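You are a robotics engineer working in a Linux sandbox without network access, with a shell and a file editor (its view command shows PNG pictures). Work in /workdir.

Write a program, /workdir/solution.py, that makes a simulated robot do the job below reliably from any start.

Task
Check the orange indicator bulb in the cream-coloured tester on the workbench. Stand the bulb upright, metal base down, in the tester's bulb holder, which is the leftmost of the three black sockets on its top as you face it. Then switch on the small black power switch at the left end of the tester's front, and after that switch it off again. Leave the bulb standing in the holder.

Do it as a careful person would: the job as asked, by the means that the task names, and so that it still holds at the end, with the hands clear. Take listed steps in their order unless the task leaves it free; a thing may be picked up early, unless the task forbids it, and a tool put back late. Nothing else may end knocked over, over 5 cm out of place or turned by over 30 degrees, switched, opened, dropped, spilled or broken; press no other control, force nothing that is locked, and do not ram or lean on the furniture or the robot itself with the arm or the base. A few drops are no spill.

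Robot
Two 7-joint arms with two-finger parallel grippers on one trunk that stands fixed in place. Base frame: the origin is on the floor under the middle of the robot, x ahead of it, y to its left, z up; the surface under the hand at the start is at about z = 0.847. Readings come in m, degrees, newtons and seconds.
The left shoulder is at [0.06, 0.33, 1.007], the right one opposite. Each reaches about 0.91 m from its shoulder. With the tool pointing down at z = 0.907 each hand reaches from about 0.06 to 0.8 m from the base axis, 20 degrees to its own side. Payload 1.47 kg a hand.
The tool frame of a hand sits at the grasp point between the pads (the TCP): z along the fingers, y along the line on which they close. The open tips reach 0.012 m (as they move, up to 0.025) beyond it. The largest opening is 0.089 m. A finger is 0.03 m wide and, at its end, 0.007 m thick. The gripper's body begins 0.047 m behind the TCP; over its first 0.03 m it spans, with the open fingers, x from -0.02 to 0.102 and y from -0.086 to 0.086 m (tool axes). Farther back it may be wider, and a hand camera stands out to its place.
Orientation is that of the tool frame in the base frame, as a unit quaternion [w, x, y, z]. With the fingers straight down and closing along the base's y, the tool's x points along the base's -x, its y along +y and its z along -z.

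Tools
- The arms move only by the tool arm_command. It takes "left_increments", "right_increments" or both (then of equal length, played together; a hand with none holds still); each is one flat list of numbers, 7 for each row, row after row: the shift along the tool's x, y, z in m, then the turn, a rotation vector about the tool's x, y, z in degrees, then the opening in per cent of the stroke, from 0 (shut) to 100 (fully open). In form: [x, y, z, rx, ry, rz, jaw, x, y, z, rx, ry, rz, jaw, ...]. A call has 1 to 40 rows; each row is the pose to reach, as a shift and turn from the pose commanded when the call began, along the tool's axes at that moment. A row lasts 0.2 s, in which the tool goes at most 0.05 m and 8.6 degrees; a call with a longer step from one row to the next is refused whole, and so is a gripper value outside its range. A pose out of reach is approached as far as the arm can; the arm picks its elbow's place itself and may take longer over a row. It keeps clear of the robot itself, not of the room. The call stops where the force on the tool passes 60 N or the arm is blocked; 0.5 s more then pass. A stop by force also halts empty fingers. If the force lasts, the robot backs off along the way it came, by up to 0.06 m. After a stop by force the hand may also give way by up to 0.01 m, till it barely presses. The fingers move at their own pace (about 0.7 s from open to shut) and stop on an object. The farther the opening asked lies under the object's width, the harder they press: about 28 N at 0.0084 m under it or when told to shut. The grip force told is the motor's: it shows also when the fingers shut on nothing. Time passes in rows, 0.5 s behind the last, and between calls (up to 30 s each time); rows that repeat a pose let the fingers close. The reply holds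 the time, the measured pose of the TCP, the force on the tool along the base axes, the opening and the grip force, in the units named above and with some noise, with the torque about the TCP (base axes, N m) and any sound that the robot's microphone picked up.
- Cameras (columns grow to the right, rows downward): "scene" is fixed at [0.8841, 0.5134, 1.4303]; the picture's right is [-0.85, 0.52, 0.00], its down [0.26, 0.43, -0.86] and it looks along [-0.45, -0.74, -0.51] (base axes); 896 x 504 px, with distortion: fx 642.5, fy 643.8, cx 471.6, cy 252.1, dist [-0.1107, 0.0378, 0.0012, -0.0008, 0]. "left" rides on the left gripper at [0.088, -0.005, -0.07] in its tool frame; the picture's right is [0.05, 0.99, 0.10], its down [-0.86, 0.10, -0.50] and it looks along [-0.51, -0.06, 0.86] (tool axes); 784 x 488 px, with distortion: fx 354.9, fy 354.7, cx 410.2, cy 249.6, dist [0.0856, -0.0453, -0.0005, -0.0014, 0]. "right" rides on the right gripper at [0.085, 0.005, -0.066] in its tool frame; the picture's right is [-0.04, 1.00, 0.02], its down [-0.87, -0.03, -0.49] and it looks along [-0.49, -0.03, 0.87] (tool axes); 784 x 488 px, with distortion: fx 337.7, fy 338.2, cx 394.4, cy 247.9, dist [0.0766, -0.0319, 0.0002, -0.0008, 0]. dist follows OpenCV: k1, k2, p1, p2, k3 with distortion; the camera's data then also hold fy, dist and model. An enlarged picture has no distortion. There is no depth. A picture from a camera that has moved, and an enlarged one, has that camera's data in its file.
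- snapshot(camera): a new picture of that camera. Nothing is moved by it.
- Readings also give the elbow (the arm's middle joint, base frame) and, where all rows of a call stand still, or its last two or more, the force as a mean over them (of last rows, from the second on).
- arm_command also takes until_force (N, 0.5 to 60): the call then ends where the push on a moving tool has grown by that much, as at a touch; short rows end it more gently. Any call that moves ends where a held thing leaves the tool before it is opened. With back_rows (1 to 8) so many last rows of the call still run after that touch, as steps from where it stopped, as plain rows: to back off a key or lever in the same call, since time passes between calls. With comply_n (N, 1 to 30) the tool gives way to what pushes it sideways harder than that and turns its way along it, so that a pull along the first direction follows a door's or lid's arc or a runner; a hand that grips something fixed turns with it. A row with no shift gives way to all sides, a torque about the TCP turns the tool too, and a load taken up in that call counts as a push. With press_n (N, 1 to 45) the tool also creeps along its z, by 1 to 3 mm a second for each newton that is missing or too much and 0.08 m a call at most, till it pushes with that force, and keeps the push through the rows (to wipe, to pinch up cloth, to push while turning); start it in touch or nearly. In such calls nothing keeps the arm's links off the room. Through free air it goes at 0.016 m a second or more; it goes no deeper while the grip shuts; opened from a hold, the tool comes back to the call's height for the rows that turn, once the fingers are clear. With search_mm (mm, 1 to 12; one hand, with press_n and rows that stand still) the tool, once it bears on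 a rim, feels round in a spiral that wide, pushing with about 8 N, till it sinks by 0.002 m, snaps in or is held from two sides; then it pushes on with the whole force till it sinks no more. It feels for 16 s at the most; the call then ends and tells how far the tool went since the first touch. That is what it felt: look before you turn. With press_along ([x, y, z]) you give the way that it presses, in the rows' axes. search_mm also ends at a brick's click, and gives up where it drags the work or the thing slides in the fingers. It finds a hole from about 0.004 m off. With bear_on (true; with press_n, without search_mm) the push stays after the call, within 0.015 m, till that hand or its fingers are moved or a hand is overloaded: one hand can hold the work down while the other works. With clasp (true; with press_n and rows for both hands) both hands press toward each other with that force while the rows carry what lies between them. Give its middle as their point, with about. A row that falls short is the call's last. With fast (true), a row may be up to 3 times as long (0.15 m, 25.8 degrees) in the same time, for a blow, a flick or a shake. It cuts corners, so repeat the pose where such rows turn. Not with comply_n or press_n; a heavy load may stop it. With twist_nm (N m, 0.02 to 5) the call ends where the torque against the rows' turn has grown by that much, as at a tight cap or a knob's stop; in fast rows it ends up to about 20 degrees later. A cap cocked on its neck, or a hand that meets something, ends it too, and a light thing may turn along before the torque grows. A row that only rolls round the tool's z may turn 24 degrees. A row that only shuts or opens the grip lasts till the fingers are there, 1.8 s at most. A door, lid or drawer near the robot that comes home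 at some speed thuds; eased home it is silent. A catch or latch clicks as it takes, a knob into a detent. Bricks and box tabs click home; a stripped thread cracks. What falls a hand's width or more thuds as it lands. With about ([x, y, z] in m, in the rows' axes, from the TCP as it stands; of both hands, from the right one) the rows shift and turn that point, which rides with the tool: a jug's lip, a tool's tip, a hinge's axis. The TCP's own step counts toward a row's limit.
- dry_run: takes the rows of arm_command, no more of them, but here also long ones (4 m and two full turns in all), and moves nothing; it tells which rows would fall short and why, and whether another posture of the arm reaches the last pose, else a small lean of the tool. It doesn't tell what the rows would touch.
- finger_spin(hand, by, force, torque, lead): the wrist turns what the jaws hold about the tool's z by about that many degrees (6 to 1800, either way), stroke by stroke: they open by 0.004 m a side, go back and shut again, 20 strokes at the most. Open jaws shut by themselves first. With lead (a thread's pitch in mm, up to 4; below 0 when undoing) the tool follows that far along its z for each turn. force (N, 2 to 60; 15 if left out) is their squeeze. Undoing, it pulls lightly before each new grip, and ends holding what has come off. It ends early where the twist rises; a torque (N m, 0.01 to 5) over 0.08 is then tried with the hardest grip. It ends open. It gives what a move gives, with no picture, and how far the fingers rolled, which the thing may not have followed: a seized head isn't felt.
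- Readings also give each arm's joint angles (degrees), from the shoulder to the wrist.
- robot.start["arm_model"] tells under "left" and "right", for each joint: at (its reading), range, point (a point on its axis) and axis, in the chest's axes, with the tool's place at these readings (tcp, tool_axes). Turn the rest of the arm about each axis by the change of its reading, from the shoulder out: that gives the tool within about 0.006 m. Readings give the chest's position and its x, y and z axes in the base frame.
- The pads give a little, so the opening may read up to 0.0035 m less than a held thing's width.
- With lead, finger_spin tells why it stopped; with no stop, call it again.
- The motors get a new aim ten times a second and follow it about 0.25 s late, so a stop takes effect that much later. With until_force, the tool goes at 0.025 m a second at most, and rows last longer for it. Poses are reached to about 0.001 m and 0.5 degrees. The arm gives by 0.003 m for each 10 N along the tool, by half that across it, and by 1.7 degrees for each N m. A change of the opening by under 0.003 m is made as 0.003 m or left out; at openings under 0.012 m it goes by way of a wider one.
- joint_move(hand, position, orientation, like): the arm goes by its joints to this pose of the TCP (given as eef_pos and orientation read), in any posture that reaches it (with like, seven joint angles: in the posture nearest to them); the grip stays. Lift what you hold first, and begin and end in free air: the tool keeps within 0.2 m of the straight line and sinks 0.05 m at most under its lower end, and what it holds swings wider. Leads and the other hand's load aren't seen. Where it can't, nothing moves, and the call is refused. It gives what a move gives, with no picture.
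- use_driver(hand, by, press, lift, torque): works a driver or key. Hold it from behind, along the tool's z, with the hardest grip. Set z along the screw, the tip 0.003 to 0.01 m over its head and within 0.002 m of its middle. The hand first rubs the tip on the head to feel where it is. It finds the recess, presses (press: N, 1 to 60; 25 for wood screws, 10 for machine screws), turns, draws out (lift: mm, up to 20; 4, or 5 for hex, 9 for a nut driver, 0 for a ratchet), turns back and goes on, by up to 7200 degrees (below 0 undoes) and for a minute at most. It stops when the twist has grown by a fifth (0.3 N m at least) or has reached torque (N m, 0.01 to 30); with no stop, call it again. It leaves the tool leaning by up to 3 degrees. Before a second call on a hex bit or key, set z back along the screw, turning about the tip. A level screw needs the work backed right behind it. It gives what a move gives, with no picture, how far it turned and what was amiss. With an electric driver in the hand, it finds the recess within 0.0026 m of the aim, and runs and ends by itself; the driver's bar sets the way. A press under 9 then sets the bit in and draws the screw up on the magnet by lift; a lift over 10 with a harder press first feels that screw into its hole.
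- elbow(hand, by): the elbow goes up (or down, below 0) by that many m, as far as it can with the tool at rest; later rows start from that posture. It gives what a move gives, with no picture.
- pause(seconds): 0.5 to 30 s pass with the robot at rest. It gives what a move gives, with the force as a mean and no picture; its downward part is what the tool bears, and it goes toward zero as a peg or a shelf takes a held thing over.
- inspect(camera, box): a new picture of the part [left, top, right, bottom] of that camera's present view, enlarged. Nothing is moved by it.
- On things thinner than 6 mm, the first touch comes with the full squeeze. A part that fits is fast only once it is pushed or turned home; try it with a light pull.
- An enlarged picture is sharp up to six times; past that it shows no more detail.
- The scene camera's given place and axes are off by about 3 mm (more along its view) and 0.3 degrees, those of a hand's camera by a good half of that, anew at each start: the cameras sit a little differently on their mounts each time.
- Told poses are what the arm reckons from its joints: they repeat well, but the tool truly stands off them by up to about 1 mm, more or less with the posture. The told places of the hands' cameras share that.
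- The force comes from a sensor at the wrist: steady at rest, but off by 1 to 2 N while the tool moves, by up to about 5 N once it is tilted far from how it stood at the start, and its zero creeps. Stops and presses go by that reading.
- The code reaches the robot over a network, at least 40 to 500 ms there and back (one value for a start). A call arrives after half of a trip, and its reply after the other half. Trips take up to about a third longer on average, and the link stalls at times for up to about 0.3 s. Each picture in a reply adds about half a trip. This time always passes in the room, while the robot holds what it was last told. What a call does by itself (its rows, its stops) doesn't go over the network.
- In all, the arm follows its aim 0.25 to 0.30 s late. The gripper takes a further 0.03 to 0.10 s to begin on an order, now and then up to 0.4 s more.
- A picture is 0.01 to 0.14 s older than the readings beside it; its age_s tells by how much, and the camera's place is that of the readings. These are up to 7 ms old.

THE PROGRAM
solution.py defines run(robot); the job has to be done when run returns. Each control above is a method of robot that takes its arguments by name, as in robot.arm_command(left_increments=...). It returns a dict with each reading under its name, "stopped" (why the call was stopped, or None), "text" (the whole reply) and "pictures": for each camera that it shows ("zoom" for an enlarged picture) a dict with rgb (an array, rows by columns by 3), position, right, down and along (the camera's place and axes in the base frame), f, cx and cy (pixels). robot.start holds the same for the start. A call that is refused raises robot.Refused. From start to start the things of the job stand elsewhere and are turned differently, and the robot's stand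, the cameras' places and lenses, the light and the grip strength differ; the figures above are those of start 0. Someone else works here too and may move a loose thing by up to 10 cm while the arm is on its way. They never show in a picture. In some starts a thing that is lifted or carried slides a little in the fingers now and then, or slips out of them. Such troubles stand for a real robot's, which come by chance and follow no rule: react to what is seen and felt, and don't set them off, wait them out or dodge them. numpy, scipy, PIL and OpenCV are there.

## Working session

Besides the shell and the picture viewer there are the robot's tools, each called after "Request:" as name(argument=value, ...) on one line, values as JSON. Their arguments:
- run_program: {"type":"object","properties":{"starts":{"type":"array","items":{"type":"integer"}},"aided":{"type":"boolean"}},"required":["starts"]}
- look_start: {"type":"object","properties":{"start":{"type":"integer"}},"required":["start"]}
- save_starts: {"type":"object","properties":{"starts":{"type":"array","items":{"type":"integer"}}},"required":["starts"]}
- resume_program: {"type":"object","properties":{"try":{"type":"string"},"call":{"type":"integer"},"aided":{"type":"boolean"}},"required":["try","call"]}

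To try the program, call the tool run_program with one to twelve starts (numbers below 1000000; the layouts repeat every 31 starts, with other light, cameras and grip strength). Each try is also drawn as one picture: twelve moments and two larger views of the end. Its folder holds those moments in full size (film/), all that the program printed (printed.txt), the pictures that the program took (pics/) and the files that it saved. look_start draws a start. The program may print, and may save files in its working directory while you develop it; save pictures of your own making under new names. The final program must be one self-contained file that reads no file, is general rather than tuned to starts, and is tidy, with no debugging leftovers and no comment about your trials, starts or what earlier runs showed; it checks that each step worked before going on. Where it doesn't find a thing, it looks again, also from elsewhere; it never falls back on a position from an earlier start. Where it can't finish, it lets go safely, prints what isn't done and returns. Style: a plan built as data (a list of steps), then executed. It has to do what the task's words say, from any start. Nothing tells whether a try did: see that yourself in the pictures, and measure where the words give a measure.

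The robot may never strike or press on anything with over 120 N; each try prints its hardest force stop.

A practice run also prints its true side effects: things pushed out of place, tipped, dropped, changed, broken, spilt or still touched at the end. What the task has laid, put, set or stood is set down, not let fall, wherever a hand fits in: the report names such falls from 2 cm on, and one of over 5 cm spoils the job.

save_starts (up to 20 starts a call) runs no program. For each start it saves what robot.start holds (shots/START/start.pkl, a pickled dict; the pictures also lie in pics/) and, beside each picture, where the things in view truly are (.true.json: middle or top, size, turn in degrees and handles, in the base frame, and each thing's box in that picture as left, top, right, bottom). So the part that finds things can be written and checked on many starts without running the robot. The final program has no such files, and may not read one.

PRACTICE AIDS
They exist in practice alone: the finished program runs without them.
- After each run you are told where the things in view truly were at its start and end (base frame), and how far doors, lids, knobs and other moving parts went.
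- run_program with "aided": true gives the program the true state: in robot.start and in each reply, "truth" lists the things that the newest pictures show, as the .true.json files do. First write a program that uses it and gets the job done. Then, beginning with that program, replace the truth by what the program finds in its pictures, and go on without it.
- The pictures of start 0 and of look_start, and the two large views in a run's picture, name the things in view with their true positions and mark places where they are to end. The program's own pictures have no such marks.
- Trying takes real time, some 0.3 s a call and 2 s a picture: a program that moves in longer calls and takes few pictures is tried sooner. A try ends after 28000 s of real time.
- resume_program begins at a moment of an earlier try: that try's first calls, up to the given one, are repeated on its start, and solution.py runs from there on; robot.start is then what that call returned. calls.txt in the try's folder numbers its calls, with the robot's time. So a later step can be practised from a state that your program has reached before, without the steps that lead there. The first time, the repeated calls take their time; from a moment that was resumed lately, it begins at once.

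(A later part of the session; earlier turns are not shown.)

```bash
cd /workdir && sed -n 12,48p runs/013_start1/log.txt | cut -c1-125; echo; grep -E 'from_above|Could' runs/013_start11/log.txt | cut -c1-125 | head -12; cd runs/013_start11; ls *.jpg | head -22 | tr '\n' ' '
```

```text
   fit_tester [745.1  84.  932.8] -3.60 83.00 err [0.1 0.  2.8] -4.00
find_bulb 16.30
   spot_bulb [ 510.  -125.   868.8]
     swing 20.30 [0.507, -0.044, 1.045] [ 39  -4   2 129  18  10 -21]
     swing 24.70 [0.429, -0.121, 1.045] [ 47  -4   3 129 -17  10  20]
   spot_bulb [ 510.  -125.   860.8]
   fit_bulb foot [-224.1 -220.5  -88.2] tilt 0.52 [100. 100.] w 88.80 err [ 0.5 -0.8  2.6] 0
pick_bulb 25.60
grasp 4.50 45.00 45.00
     swing 30.30 [0.498, -0.122, 1.045] [ 47  12  10 102 -52  50  85]
   fit_bulb foot [-224.1 -220.3  -89.1] tilt 0.29 [100.   0.] w 44.40 err [ 0.5 -0.7  1.7] 0
   fit_bulb foot [-226.5 -227.   -88.9] tilt 0.50 [9. 0.] w 44.40 err [-61.4  10.9  15.9] 83
Could not pick up the bulb: the bulb is no longer where it was
look_again 37.90
     swing 44.90 [0.465, -0.079, 1.079] [ 46  -8   0 128   0  15   0]
find_bulb 44.90
   spot_bulb [ 560.  -135.   857.8]
     swing 47.20 [0.554, -0.054, 1.045] [ 44   4  -5 120  17  12 -20]
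     swing 51.50 [0.479, -0.134, 1.045] [ 54   4  -6 120 -16  12  18]
   spot_bulb [ 560.  -135.   860.8]
   fit_bulb foot [-143.7 -244.5  -82.2] tilt 81.46 [69. 95.] w 88.80 err [-0.1  0.1  2.1] 83
pick_bulb 52.70
grasp 229.82 192.30 3.46
Could not pick up the bulb: it found no way there; nothing moved
look_again 55.00
     swing 56.60 [0.514, -0.093, 1.056] [ 47   2  -4 121   1  12  -1]
find_bulb 56.60
   spot_bulb [ 560.  -135.   857.8]
     swing 58.90 [0.554, -0.054, 1.045] [ 42   4  -4 120  18  12 -20]
     swing 63.20 [0.479, -0.134, 1.045] [ 53   4  -5 120 -15  11  18]
   spot_bulb [ 560.  -135.   860.8]
   fit_bulb foot [-143.5 -245.   -83.3] tilt 81.76 [66. 94.] w 88.80 err [ 0.1 -0.3  0.9] 83
pick_bulb 64.40
grasp 233.31 192.23 3.76
     swing 71.30 [0.557, -0.134, 1.045] [  43   53    2   26   -2   97 -167]
   fit_bulb foot [-148.1 -241.8  -77.7] tilt 73.88 [ 84. 100.] w 44.40 err [-3.8  2.7  9.8] 83
   * arm_command 78.80 stopped in row 16 (left hand): the force on the tool changed by as much as was asked; the commanded po

Could not pick up the bulb: the bulb is no longer where it was
   fit_bulb_from_above foot [ 0.2  0.9 38.6] tilt 0.82 [ 96.   0. 100.] w 24.40 err [ 0.3 -0.4  1.2] 1
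   fit_bulb_from_above foot [ 0.1 -0.  19.9] tilt 0.42 [ 97.   0. 100.] w 24.40 err [0.4 0.  1.5] 0
   fit_bulb_from_above foot [ 0.5 -0.1  1.9] tilt 0.25 [ 94.   0. 100.] w 24.40 err [-0.3 -0.1  1.5] 0
   fit_bulb_from_above foot [ 5.2 -4.3  6.4] tilt 10.70 [100.   0.  49.] w 43.70 err [ 1.  -1.3  5.6] 0
Could not see that the bulb stands: the bulb does not stand in the holder
   fit_bulb_from_above foot [ 0.7  0.6 39.3] tilt 0.74 [100.   0. 100.] w 25.50 err [ 0.5 -0.3  1.9] 1
   fit_bulb_from_above foot [-0.3 -0.2 20.4] tilt 0.57 [100.   0. 100.] w 25.50 err [-0.4  0.   2. ] 1
   fit_bulb_from_above foot [ 0.  -0.8  3.5] tilt 1.07 [100.   0. 100.] w 25.50 err [-0.3 -0.6  3.1] 0
   fit_bulb_from_above foot [ 4.  -4.4  6.3] tilt 10.53 [100.   0.  57.] w 44.00 err [ 0.8 -1.4  5.5] 0
Could not see that the bulb stands: the bulb does not stand in the holder
   fit_bulb_from_above foot [ 1.9  0.5 40. ] tilt 2.30 [100.   0. 100.] w 25.20 err [ 0.  -0.5  1.6] 2
f02_fit_camera.jpg f03_fit_tester.jpg f04_fit_tester.jpg f05_fit_tester.jpg f08_fit_bulb.jpg f09_fit_bulb.jpg f10_fit_bulb.jpg f13_fit_bulb.jpg f14_fit_bulb.jpg f15_fit_bulb.jpg f16_fit_bulb_from_above.jpg f17_fit_bulb_from_above.jpg f18_fit_bulb_from_above.jpg f19_fit_bulb_from_above.jpg f22_fit_bulb.jpg f23_fit_bulb.jpg f24_fit_bulb.jpg f25_fit_bulb_from_above.jpg f26_fit_bulb_from_above.jpg f27_fit_bulb_from_above.jpg f28_fit_bulb_from_above.jpg f31_fit_bulb.jpg 
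```

```bash
cd /workdir && ls && wc -l src/*.py && cat src/a_geom.py src/b_shapes.py src/c_view.py
```

```text
body.py
build.py
cal1.py
cal2.py
cal8.pkl
dbg.py
dev.py
extra.py
h1.py
head.py
lg.sh
lib.py
m1.py
m2.py
mont.py
o.txt
pics
runs
shots
solution.py
src
start0
t1.py
t2.py
t3.py
t4.py
t5.py
t6.py
t7.py
t8.py
tab.py
tab2.py
  112 src/a_geom.py
   47 src/b_shapes.py
  168 src/c_view.py
  128 src/d_find.py
  117 src/e_arm.py
  372 src/f_job.py
  944 total
"""Check the orange indicator bulb in the cream-coloured tester.

One arm does the job while the other is parked.  Its camera measures the
tester, the switch and the bulb by fitting their outlines.  The job itself is
the list PLAN at the end of this file.  Lengths are in m, angles in degrees.
"""
import contextlib
import itertools
from collections import namedtuple
from functools import cached_property, partial

import cv2
import numpy as np
from scipy.ndimage import binary_fill_holes, map_coordinates, uniform_filter1d
from scipy.optimize import least_squares
from scipy.spatial.transform import Rotation

MM = 0.001
UP = np.array([0.0, 0.0, 1.0])


class Failed(Exception):
    """A step did not work."""


# ---------------------------------------------------------------- geometry

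class Pose(namedtuple("Pose", "position axes")):
    """A frame in the base frame; its axes are the columns of a rotation matrix."""

    def place(self, points):
        """Base coordinates of points given in this frame."""
        return self.position + np.asarray(points) @ self.axes.T

    def local(self, points):
        """This frame's coordinates of points given in the base frame."""
        return (points - self.position) @ self.axes

    def shifted(self, shift):
        return Pose(self.position + shift, self.axes)

    def at_least(self, height):
        return self.shifted(max(0, height - self.position[2]) * UP)


def aimed(point, target, axes):
    """The pose with these axes that has one of its own points at a target."""
    return Pose(target - axes @ point, axes)


def mm(*values):
    return MM * np.array(values, float)


def unit(v):
    return v / np.linalg.norm(v, axis=-1, keepdims=True)


def turn(vector):
    """Rotation matrix of a rotation vector."""
    return Rotation.from_rotvec(vector, degrees=True).as_matrix()


def turn_between(a, b):
    """The shortest rotation that takes direction a to direction b."""
    return Rotation.align_vectors(b, a)[0].as_matrix()


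def turn_to(start, end):
    """Rotation vector from one pose to another, in the axes of the first."""
    return Rotation.from_matrix(start.axes.T @ end.axes).as_rotvec(degrees=True)


def angle_between(a, b):
    return np.degrees(np.arccos(np.clip(unit(a) @ unit(b), -1, 1)))


def heading_of(v):
    return np.degrees(np.arctan2(v[1], v[0]))


def leaning(heading, lean):
    """Tool axes with the fingers swung from straight down toward a heading, camera on top."""
    return turn(heading * UP) @ turn([0, -lean, 0]) @ np.diag([1.0, -1.0, -1.0])


def block(low, high, bevel=0.0):
    """Corners of a box with bevelled edges, given in mm."""
    low, high = np.array(low, float), np.array(high, float)
    signs = np.array(list(itertools.product((-1, 1), repeat=3)))
    insets = bevel * (1 - np.eye(3))
    return MM * np.vstack([(low + high) / 2 + signs * ((high - low) / 2 - i) for i in insets])


def lathe(profile):
    """Points on a round body about z, given as (radius, height) pairs in mm."""
    a = np.linspace(0, 2 * np.pi, 32, endpoint=False)
    return MM * np.vstack([np.c_[r * np.cos(a), r * np.sin(a), np.full(32, z)] for r, z in profile])


def within(body, points, margin):
    """Which points lie in a body's bounding box, grown by a margin."""
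    size = points.shape[-1]
    return np.all((points > body.min(0)[:size] - margin) & (points < body.max(0)[:size] + margin), -1)


def filled(body):
    """Points about 6 mm apart that fill a body's bounding box."""
    lines = [np.linspace(a, b, 2 + int((b - a) / 0.006)) for a, b in zip(body.min(0), body.max(0))]
    return np.stack(np.meshgrid(*lines), -1).reshape(-1, 3)


# ---------------------------------------------------------------- shapes

BENCH_GUESS = 0.847  # where the search for the bench's height begins

# The tester: origin on the floor of the bulb holder, x to its back, y to its left.
CASE = block((-70, -230, -88), (110, 50, -7))
HOLDER = block((-17.4, -17.4, -8), (17.4, 17.4, 14), 1)
SOCKETS = [HOLDER,
           block((-12.8, -109.8, -8), (12.8, -70.2, 8), 1),
           block((-25.3, -205.3, -8), (25.3, -154.7, 7), 1)]
CONTROLS = [block((-102, 3, -88), (-70, 27, -28)), block((-92, -208, -88), (-70, -172, -35))]
NEIGHBOURS = [block((-90, 80, -88), (200, 700, 80)), block((-90, -700, -88), (200, -280, 200))]
PIVOT = mm(-70, 15, -48)
LEVER = block((-28, -7, -4), (-2, 7, 4), 1.5)  # level, from the pivot
LEVER_OFF, LEVER_ON = 25.0, -25.0  # its angles over the level

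# The bulb: origin in the middle of the glass at its widest, z from the base to the crown.
GLASS = lathe([(6.5, -15), (12.85, 0), (9, 11), (0, 14)])
BASE = lathe([(7.4, -34), (7.4, -16)])
BASE_TOP = lathe([(6, -16)])  # shines through the glass
FOOT = mm(0, 0, -34)

# The hand behind the fingers, in the tool frame: knuckles, camera and motor box.
HAND = [block((-20, -72, -77), (20, 72, -40)),
        block((60, -25, -85), (102, 25, -52)),
        block((-52, -25, -120), (-28, 25, -78))]
WIDEST = 0.0887


def finger_reach(opening):
    """How far the fingertips lie beyond the TCP; they swing on links as they open."""
    return np.sqrt((55 * MM) ** 2 - (opening / 2 - 9 * MM) ** 2) - 30 * MM


def fingers(opening, margin=0.0):
    """The two pads and the plates behind them in the tool frame, grown by a margin in mm."""
    inner, tip = opening / 2 / MM + 1, finger_reach(opening) / MM
    arc = np.radians(np.arange(0, 360, 30))
    rounding = (4 + margin) * np.c_[np.cos(arc), 0 * arc, np.sin(arc)]
    core = itertools.product((-12.1, 12.1), (inner - margin, inner + 6.2 + margin),
                             (tip - 36, tip - 4))
    pad = MM * np.vstack([corner + rounding for corner in core])
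    plate = block((-8.5 - margin, inner + 6, tip - 50),
                  (8.5 + margin, inner + 13 + margin, tip - 4 + margin), 2)
    return [part * [1, side, 1] for part in (pad, plate) for side in (1, -1)]


# ---------------------------------------------------------------- pictures

class View:
    """A picture together with its camera."""

    def __init__(self, picture, shift=0.0):
        self.rgb = picture["rgb"]
        self.position = np.array(picture["position"]) + shift
        self.axes = np.array([picture["right"], picture["down"], picture["along"]])
        self.focal = np.array([picture["f"], picture.get("fy", picture["f"])])
        self.centre = np.array([picture["cx"], picture["cy"]])
        self.dist = np.array(picture.get("dist", np.zeros(5)), float)
        self.clear = np.ones(self.rgb.shape[:2], np.uint8)

    def project(self, points):
        """Pixels of points; those well outside the field of view land far off the picture."""
        c = (np.asarray(points) - self.position) @ self.axes.T
        depth = np.maximum(c[..., 2], 1e-3)
        x, y = c[..., 0] / depth, c[..., 1] / depth
        k1, k2, p1, p2, k3 = self.dist
        r2 = np.minimum(x * x + y * y, 2.0)
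        gain = 1 + r2 * (k1 + r2 * (k2 + r2 * k3)) + np.clip(2 * (p1 * y + p2 * x), -0.1, 0.1)
        return np.stack([x * gain + p2 * r2, y * gain + p1 * r2], -1) * self.focal + self.centre

    def ray(self, pixel):
        flat = ((np.array(pixel, float) - self.centre) / self.focal).reshape(1, 1, 2)
        x, y = cv2.undistortPoints(flat, np.eye(3), self.dist).ravel()
        return unit(np.array([x, y, 1.0]) @ self.axes)

    def scale(self, point):
        """Pixels to the metre at a point."""
        return self.focal[0] / max((point - self.position) @ self.axes[2], 1e-3)

    def silhouette(self, bodies):
        """Mask of the pixels that convex bodies take up."""
        mask = np.zeros_like(self.clear)
        for corners in bodies:
            pixels = np.clip(self.project(corners), -5000, 5000).round().astype(np.int32)
            cv2.fillConvexPoly(mask, cv2.convexHull(pixels), 1)
        return mask

    def hide(self, bodies):
        """Leave out of all measurements what these bodies cover."""
        self.clear[self.silhouette(bodies) > 0] = 0

    def shows(self, pixels):
        return sample(self.clear, pixels, order=0) > 0

    def read(self, channel, points):
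        """A channel's values at points (0 where they are not seen), and which are seen."""
        pixels = self.project(points)
        seen = self.shows(pixels)
        return sample(channel, pixels) * seen, seen

    @cached_property
    def smooth(self):
        return cv2.GaussianBlur(self.rgb.astype(np.float32), (0, 0), 0.8)

    @cached_property
    def dark(self):
        return -np.log(self.smooth.mean(2) + 40)

    @cached_property
    def balanced(self):
        """Red, green and blue with the colour cast taken out."""
        pixels = self.smooth[::4, ::4].reshape(-1, 3) + 1
        cast = np.median(pixels / pixels.mean(1, keepdims=True), 0)
        return np.moveaxis(self.smooth / cast, 2, 0)

    @cached_property
    def warmth(self):
        red, _, blue = self.balanced
        return (red - blue) / (red + blue + 30)

    @cached_property
    def amber(self):
        return 3 * np.clip(self.warmth, 0, 0.18)

    @cached_property
    def yellow(self):
        _, green, blue = self.balanced
        return np.log(np.maximum(green - 0.5 * blue, 0) + 30)

    @cached_property
    def orange(self):
        red, green, blue = self.balanced
        hue = (green - blue) / np.maximum(red - blue, 1)
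        match = np.clip((self.warmth - 0.2) / 0.3, 0, 1) * np.clip(3 - abs(hue - 0.42) / 0.08, 0, 1)
        return np.maximum(match, binary_fill_holes(match > 0.6) & (match <= 0.6))

    @cached_property
    def busy(self):
        """1 on things, which have sharp edges, and 0 on the bare bench."""
        edges = np.uint8(np.hypot(*np.gradient(self.dark)) > 0.022)
        edges = cv2.morphologyEx(edges, cv2.MORPH_OPEN, np.ones((2, 2)))
        disc = cv2.getStructuringElement(cv2.MORPH_ELLIPSE, (25, 25))
        return np.float32(binary_fill_holes(cv2.morphologyEx(edges, cv2.MORPH_CLOSE, disc)))


def sample(image, pixels, order=1):
    return map_coordinates(image, [pixels[..., 1], pixels[..., 0]], order=order)


Edges = namedtuple("Edges", "view part mix pixels normals scale tried")
Fit = namedtuple("Fit", "values support")


def trace_edges(view, parts, index, reach):
    """Find, across the expected outline of one part, where its look ends in the picture."""
    corners, look = parts[index]
    pixels = view.project(corners)
    scale = view.scale(corners.mean(0))
    hull = cv2.convexHull(pixels.astype(np.float32), returnPoints=False).ravel()
    loop = np.r_[hull, hull[0]]
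    sides = np.diff(pixels[loop], axis=0)
    way = np.r_[0, np.cumsum(np.linalg.norm(sides, axis=1))]
    spots = np.interp((np.arange(72) + 0.5) / 72 * way[-1], way, np.arange(len(loop)))
    side, share = spots.astype(int), (spots % 1)[:, None]
    pick = np.eye(len(corners))
    mix = pick[loop[side]] * (1 - share) + pick[loop[side + 1]] * share
    points = view.project(mix @ corners)
    normals = unit(sides[side][:, ::-1] * [1, -1])
    normals *= np.sign(np.sum(normals * (points - pixels.mean(0)), 1))[:, None]

    span = min(reach * scale, 80) + 2
    steps = np.arange(-span, span, 0.25)
    lines = points[:, None] + steps[:, None] * normals[:, None]
    alike = view.silhouette(c for i, (c, k) in enumerate(parts) if k == look and i != index)
    usable = view.shows(lines).all(1) & (sample(alike, points, order=0) == 0)
    profile = sample(getattr(view, look), lines)
    drop = uniform_filter1d(-np.gradient(profile, 0.25, axis=1), 5, axis=1)
    best = (drop * (1 - 0.5 * (steps / span) ** 2)).argmax(1)
    rows = np.arange(len(points))
    found = usable & (drop[rows, best] > 0.012)
    return Edges(view, index, mix[found], lines[rows, best][found], normals[found], scale,
                 usable.sum())


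def fit_outlines(views, model, guess, spread, reaches):
    """Adjust a model's values till its outlines lie on the edges in the pictures.

    model(values) lists convex parts as (corners, look); look names the picture
    channel that is high inside the part.  spread tells how far the guess may be
    off, reaches how far to search in each round (mm).  The result's support is,
    for each part, the share of its visible outline that was met.
    """
    def gaps(edges, parts):
        offsets = edges.view.project(edges.mix @ parts[edges.part][0]) - edges.pixels
        return np.sum(offsets * edges.normals, 1) / max(0.3 * MM * edges.scale, 0.5)

    def residuals(x):
        parts = model(guess + x * spread)
        return np.concatenate([x] + [gaps(e, parts) for e in traced])

    guess, spread = np.array(guess, float), np.array(spread, float)
    x = np.zeros(len(guess))
    parts = model(guess)
    for reach in reaches:
        traced = [trace_edges(v, parts, i, reach * MM) for v in views for i in range(len(parts))]
        x = least_squares(residuals, x, loss="cauchy", f_scale=max(1.0, reach / 2)).x
        parts = model(guess + x * spread)
    met, tried = np.zeros(len(parts)), np.zeros(len(parts))
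    for edges in traced:
        met[edges.part] += np.sum(np.abs(gaps(edges, parts)) < 2.5)
        tried[edges.part] += edges.tried
    return Fit(guess + x * spread, met / np.maximum(tried, 30))
```

```bash
cd /workdir && cat src/d_find.py src/e_arm.py
```

```text
# ---------------------------------------------------------------- finding things

CELL = 5 * MM
GROUND = np.moveaxis(np.mgrid[0.05:1.15:CELL, -0.8:0.8:CELL, 0:1][..., 0], 0, 2)
PATCH = np.moveaxis(np.mgrid[-50:51, -50:51, 0:1][..., 0], 0, 2) * CELL


def total(image, kernel):
    """At each cell of a map, the sum of its neighbours weighted by a kernel."""
    return cv2.filter2D(np.float32(image), -1, np.float32(kernel), borderType=cv2.BORDER_CONSTANT)


def spot_tester(views):
    """Rough pose of the tester: a pale top with three dark sockets in a row."""
    def covered(body, yaw, margin):
        return within(body, (PATCH @ turn(yaw * UP))[..., :2], margin)

    def likeness(dark, seen, top, sockets):
        area, inside = total(seen, top) + 1, total(seen, sockets) + 0.1
        mean, share = total(dark, top) / area, inside / area
        variance = total(dark * dark, top) / area - mean ** 2 + 0.02
        agreement = total(dark, sockets) / area - mean * share
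        return agreement / np.sqrt(variance * share * (1 - share)) * inside / sockets.sum()

    found = []
    for height in BENCH_GUESS - CASE[:, 2].min() + mm(-24, -12, 0, 12, 24):
        maps = [view.read(view.dark - view.dark.mean(), GROUND + height * UP) for view in views]
        for yaw in range(-36, 37, 6):
            sockets = sum(covered(socket, yaw, 2 * MM) for socket in SOCKETS)
            score = sum(likeness(*pair, covered(CASE, yaw, -10 * MM), sockets) for pair in maps)
            best = np.unravel_index(score.argmax(), score.shape)
            found.append((score[best], Pose(GROUND[best] + height * UP, turn(yaw * UP))))
    score, pose = max(found, key=lambda pair: pair[0])
    DEBUG.append(found)
    return pose if score > 0.4 else None


def spot_bulb(views, heights, near, ruled_out=()):
    """Rough middle of the bulb's glass: an orange spot of its size, at one of these heights."""
    def distance(point):
        return np.linalg.norm((GROUND - point)[..., :2], axis=2)

    def likeness(orange, seen):
        around = total(orange, ring) / (total(seen, ring) + 1)
        return total(orange, core) / core.sum() - 2 * around - 0.15 * seen

    radius = np.linalg.norm(PATCH, axis=2) / MM
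    core, ring = radius < 11, (radius > 24) & (radius < 38)
    doubt = 0.5 * distance(near) + sum(9 * (distance(point) < 0.03) for point in ruled_out)
    found = []
    for height in heights:
        score = sum(likeness(*v.read(v.orange, GROUND + height * UP)) for v in views) - doubt
        best = np.unravel_index(score.argmax(), score.shape)
        found.append((score[best], GROUND[best] + height * UP))
        DEBUG.append(score)
    score, point = max(found, key=lambda pair: pair[0])
    return point if score > 0.25 else None


def overlap(view, bulb):
    """How well the bulb at this pose covers what is amber in the picture."""
    return np.sum((view.amber - 0.3)[view.silhouette([bulb.place(GLASS), bulb.place(BASE)]) > 0])


def fit_camera(view, tool, opening):
    """How far a hand's camera sits from its told place, by the look of its own fingers."""
    def model(shift):
        return [(tool.place(part - shift), "dark") for part in fingers(opening)]

    fits = [fit_outlines([view], model, guess, mm(4, 4, 4), (4, 3, 2, 1))
            for guess in (mm(0, 0, 0), mm(-2, 0, 4), mm(2, 0, -4))]
    fit = max(fits, key=lambda f: f.support[:2].sum())
    DEBUG.append(model(fit.values))
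    return Fit(fit.values, fit.support[:2].min())


def fit_bulb(views, guess, tilt, reaches, parts=((GLASS, "amber"), (BASE, "amber"))):
    """The bulb's pose by its outline, from a guess whose tilt may be off by that much."""
    def pose(values):
        return Pose(guess.position + values[:3], guess.axes @ turn([*values[3:], 0]))

    def model(values):
        return [(pose(values).place(corners), look) for corners, look in parts]

    fit = fit_outlines(views, model, np.zeros(5), [reaches[0] * MM] * 3 + [tilt] * 2, reaches)
    DEBUG.append(model(fit.values))
    return Fit(pose(fit.values), fit.support)


def fit_bulb_from_above(view, guess):
    """The bulb's pose in a view onto its crown: the base, seen through the glass, gives the tilt."""
    rough = fit_bulb([view], guess, 3, (8, 4, 2)).values
    tilts = rough.axes @ turn(np.mgrid[-40:41:4, -40:41:4, 0:1].reshape(3, -1).T)
    disc = np.vstack([BASE_TOP * [share, share, 1] for share in (0.5, 0.85)])
    axes = max(tilts, key=lambda a: view.read(view.yellow, rough.position + disc @ a.T)[0].sum())
    return fit_bulb([view], Pose(rough.position, axes), 6, (2, 1.5, 1),
                    ((GLASS, "amber"), (BASE, "amber"), (BASE_TOP, "yellow")))


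def fit_tester(views, guess, reaches, sockets=SOCKETS):
    """The tester's pose by the outlines of its sockets."""
    def pose(values):
        return Pose(guess.position + values[:3], turn(values[3] * UP) @ guess.axes)

    def model(values):
        return [(pose(values).place(socket * (1 + values[4])), "dark") for socket in sockets]

    fit = fit_outlines(views, model, np.zeros(5), [reaches[0] * MM] * 3 + [4, 0.002], reaches)
    DEBUG.append(model(fit.values))
    return Fit(pose(fit.values), fit.support.min())


def lever_pose(tester, angle):
    return Pose(tester.place(PIVOT), tester.axes @ turn([0, angle, 0]))


def fit_lever(view, tester):
    """The angle of the switch's lever."""
    def model(values):
        return [(lever_pose(tester, values[0]).place(LEVER) + values[1:], "dark")]

    fits = [fit_outlines([view], model, [angle, 0, 0, 0], [8, *mm(0.5, 0.5, 0.5)], (4, 2, 1))
            for angle in np.linspace(LEVER_ON, LEVER_OFF, 5)]
    fit = max(fits, key=lambda f: f.support[0])
    DEBUG.append(model(fit.values))
    return Fit(fit.values[0], fit.support[0])


# ---------------------------------------------------------------- the arm

class Arm:
    """One arm with its gripper and camera."""

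    def __init__(self, robot, side):
        start = robot.start
        self.robot, self.side, self.reply = robot, side, start
        self.model = start["arm_model"][side]
        self.chest = Pose(np.array(start["chest position"]), np.array(start["chest axes"]).T)
        self.shoulder = self.chest.place(self.model["point"][0])
        self.first_pose, self.first_view = self.pose, View(start["pictures"][side])
        self.camera_shift = np.zeros(3)
        self.opening = WIDEST

    def reading(self, name):
        return np.array(self.reply[f"{self.side}_{name}"])

    @property
    def pose(self):
        axes = Rotation.from_quat(np.roll(self.reading("orientation"), -1)).as_matrix()
        return Pose(self.reading("eef_pos"), axes)

    @property
    def width(self):
        return float(self.reading("gripper_width"))

    def heading_to(self, point):
        return heading_of(point - self.shoulder)

    def pose_at(self, joints):
        """The tool's pose at these joint angles."""
        position, axes = np.array(self.model["tcp"]), np.array(self.model["tool_axes"]).T
        turns = turn(self.model["axis"] * (joints - self.model["at"])[:, None])
        for point, rotation in zip(self.model["point"][::-1], turns[::-1]):
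            position, axes = point + rotation @ (position - point), rotation @ axes
        return Pose(self.chest.place(position), self.chest.axes @ axes)

    def posture(self, pose, elbow_out=0):
        """Joint angles that reach a pose, the upper arm so far outward of the way there; or None."""
        def misses(joints):
            reached = self.pose_at(joints)
            return np.r_[(reached.position - pose.position) / MM, 3 * turn_to(reached, pose),
                         (joints - easy) * [0.03, 0.002, 0.004, 0.002, 0.006, 0.002, 0.004]]

        swing = self.heading_to(pose.position) * self.model["axis"][0][2] - elbow_out
        limits = np.array(self.model["range"]).T + [[8], [-8]]
        for roll in (0, 120, -120):
            easy = np.clip([swing, 10, 0, 110, 0, 30, roll], *limits)
            result = least_squares(misses, easy, bounds=limits, max_nfev=50)
            if np.linalg.norm(result.fun[:6]) < 2:
                return result.x
        return None

    def reaches(self, *poses):
        return all(self.posture(pose) is not None for pose in poses)

    def command(self, rows, **options):
        jaw = np.full(len(rows), 100 * min(self.opening / WIDEST, 1))
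        options[f"{self.side}_increments"] = np.c_[rows, jaw].ravel().tolist()
        self.reply = self.robot.arm_command(**options)

    def slide(self, pose, step=0.03, **options):
        """Go straight toward a pose; tells whether something stopped the hand."""
        shift, rotation = self.pose.local(pose.position), turn_to(self.pose, pose)
        count = min(40, 1 + int(max(np.linalg.norm(shift) / step, np.linalg.norm(rotation) / 7)))
        self.command(np.linspace(0, np.r_[shift, rotation], count + 1)[1:], **options)
        return self.reply["stopped"] is not None

    def expect(self, pose):
        if np.linalg.norm(self.pose.position - pose.position) > 5 * MM:
            raise Failed(self.reply["stopped"] or "the hand did not get where it was sent")

    def move(self, pose, **options):
        """Go straight to a pose through free air."""
        self.slide(pose, **options)
        self.expect(pose)

    def rise_to(self, height):
        if self.pose.position[2] < height - 2 * MM:
            self.slide(self.pose.at_least(height), step=0.02)

    def swing(self, pose, elbow_out):
        """Go to a pose by the joints, high in free air."""
        joints = self.posture(pose, elbow_out)
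        if joints is None:
            raise Failed("the place is out of reach")
        self.reply = self.robot.joint_move(
            hand=self.side, position=pose.position.tolist(), like=joints.tolist(),
            orientation=np.roll(Rotation.from_matrix(pose.axes).as_quat(), 1).tolist())
        self.expect(pose)

    def grip(self, opening):
        if opening != self.opening:
            self.opening = opening
            self.command(np.zeros((2, 6)))

    def view(self, picture, margin=1.5):
        """A picture of this hand's camera as it stands now, with the fingers left out."""
        view = View(picture, self.pose.axes @ self.camera_shift)
        if margin is not None:
            view.hide(self.pose.place(part) for part in fingers(self.width, margin))
        return view

    def look(self):
        return self.view(self.robot.snapshot(camera=self.side)["pictures"][self.side])

    def look_at(self, point, size, margin=1.5):
        """An enlarged picture, about that size from top to bottom, around a point."""
        point = self.first_pose.place(self.pose.local(point))
        frame = np.array(self.first_view.rgb.shape[1::-1])
        half = frame / 2 * np.clip(size * self.first_view.scale(point) / frame[1], 1 / 6, 1)
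        middle = np.clip(self.first_view.project(point), half, frame - half)
        box = np.r_[middle - half, middle + half].astype(int).tolist()
        return self.view(self.robot.inspect(camera=self.side, box=box)["pictures"]["zoom"], margin)
```

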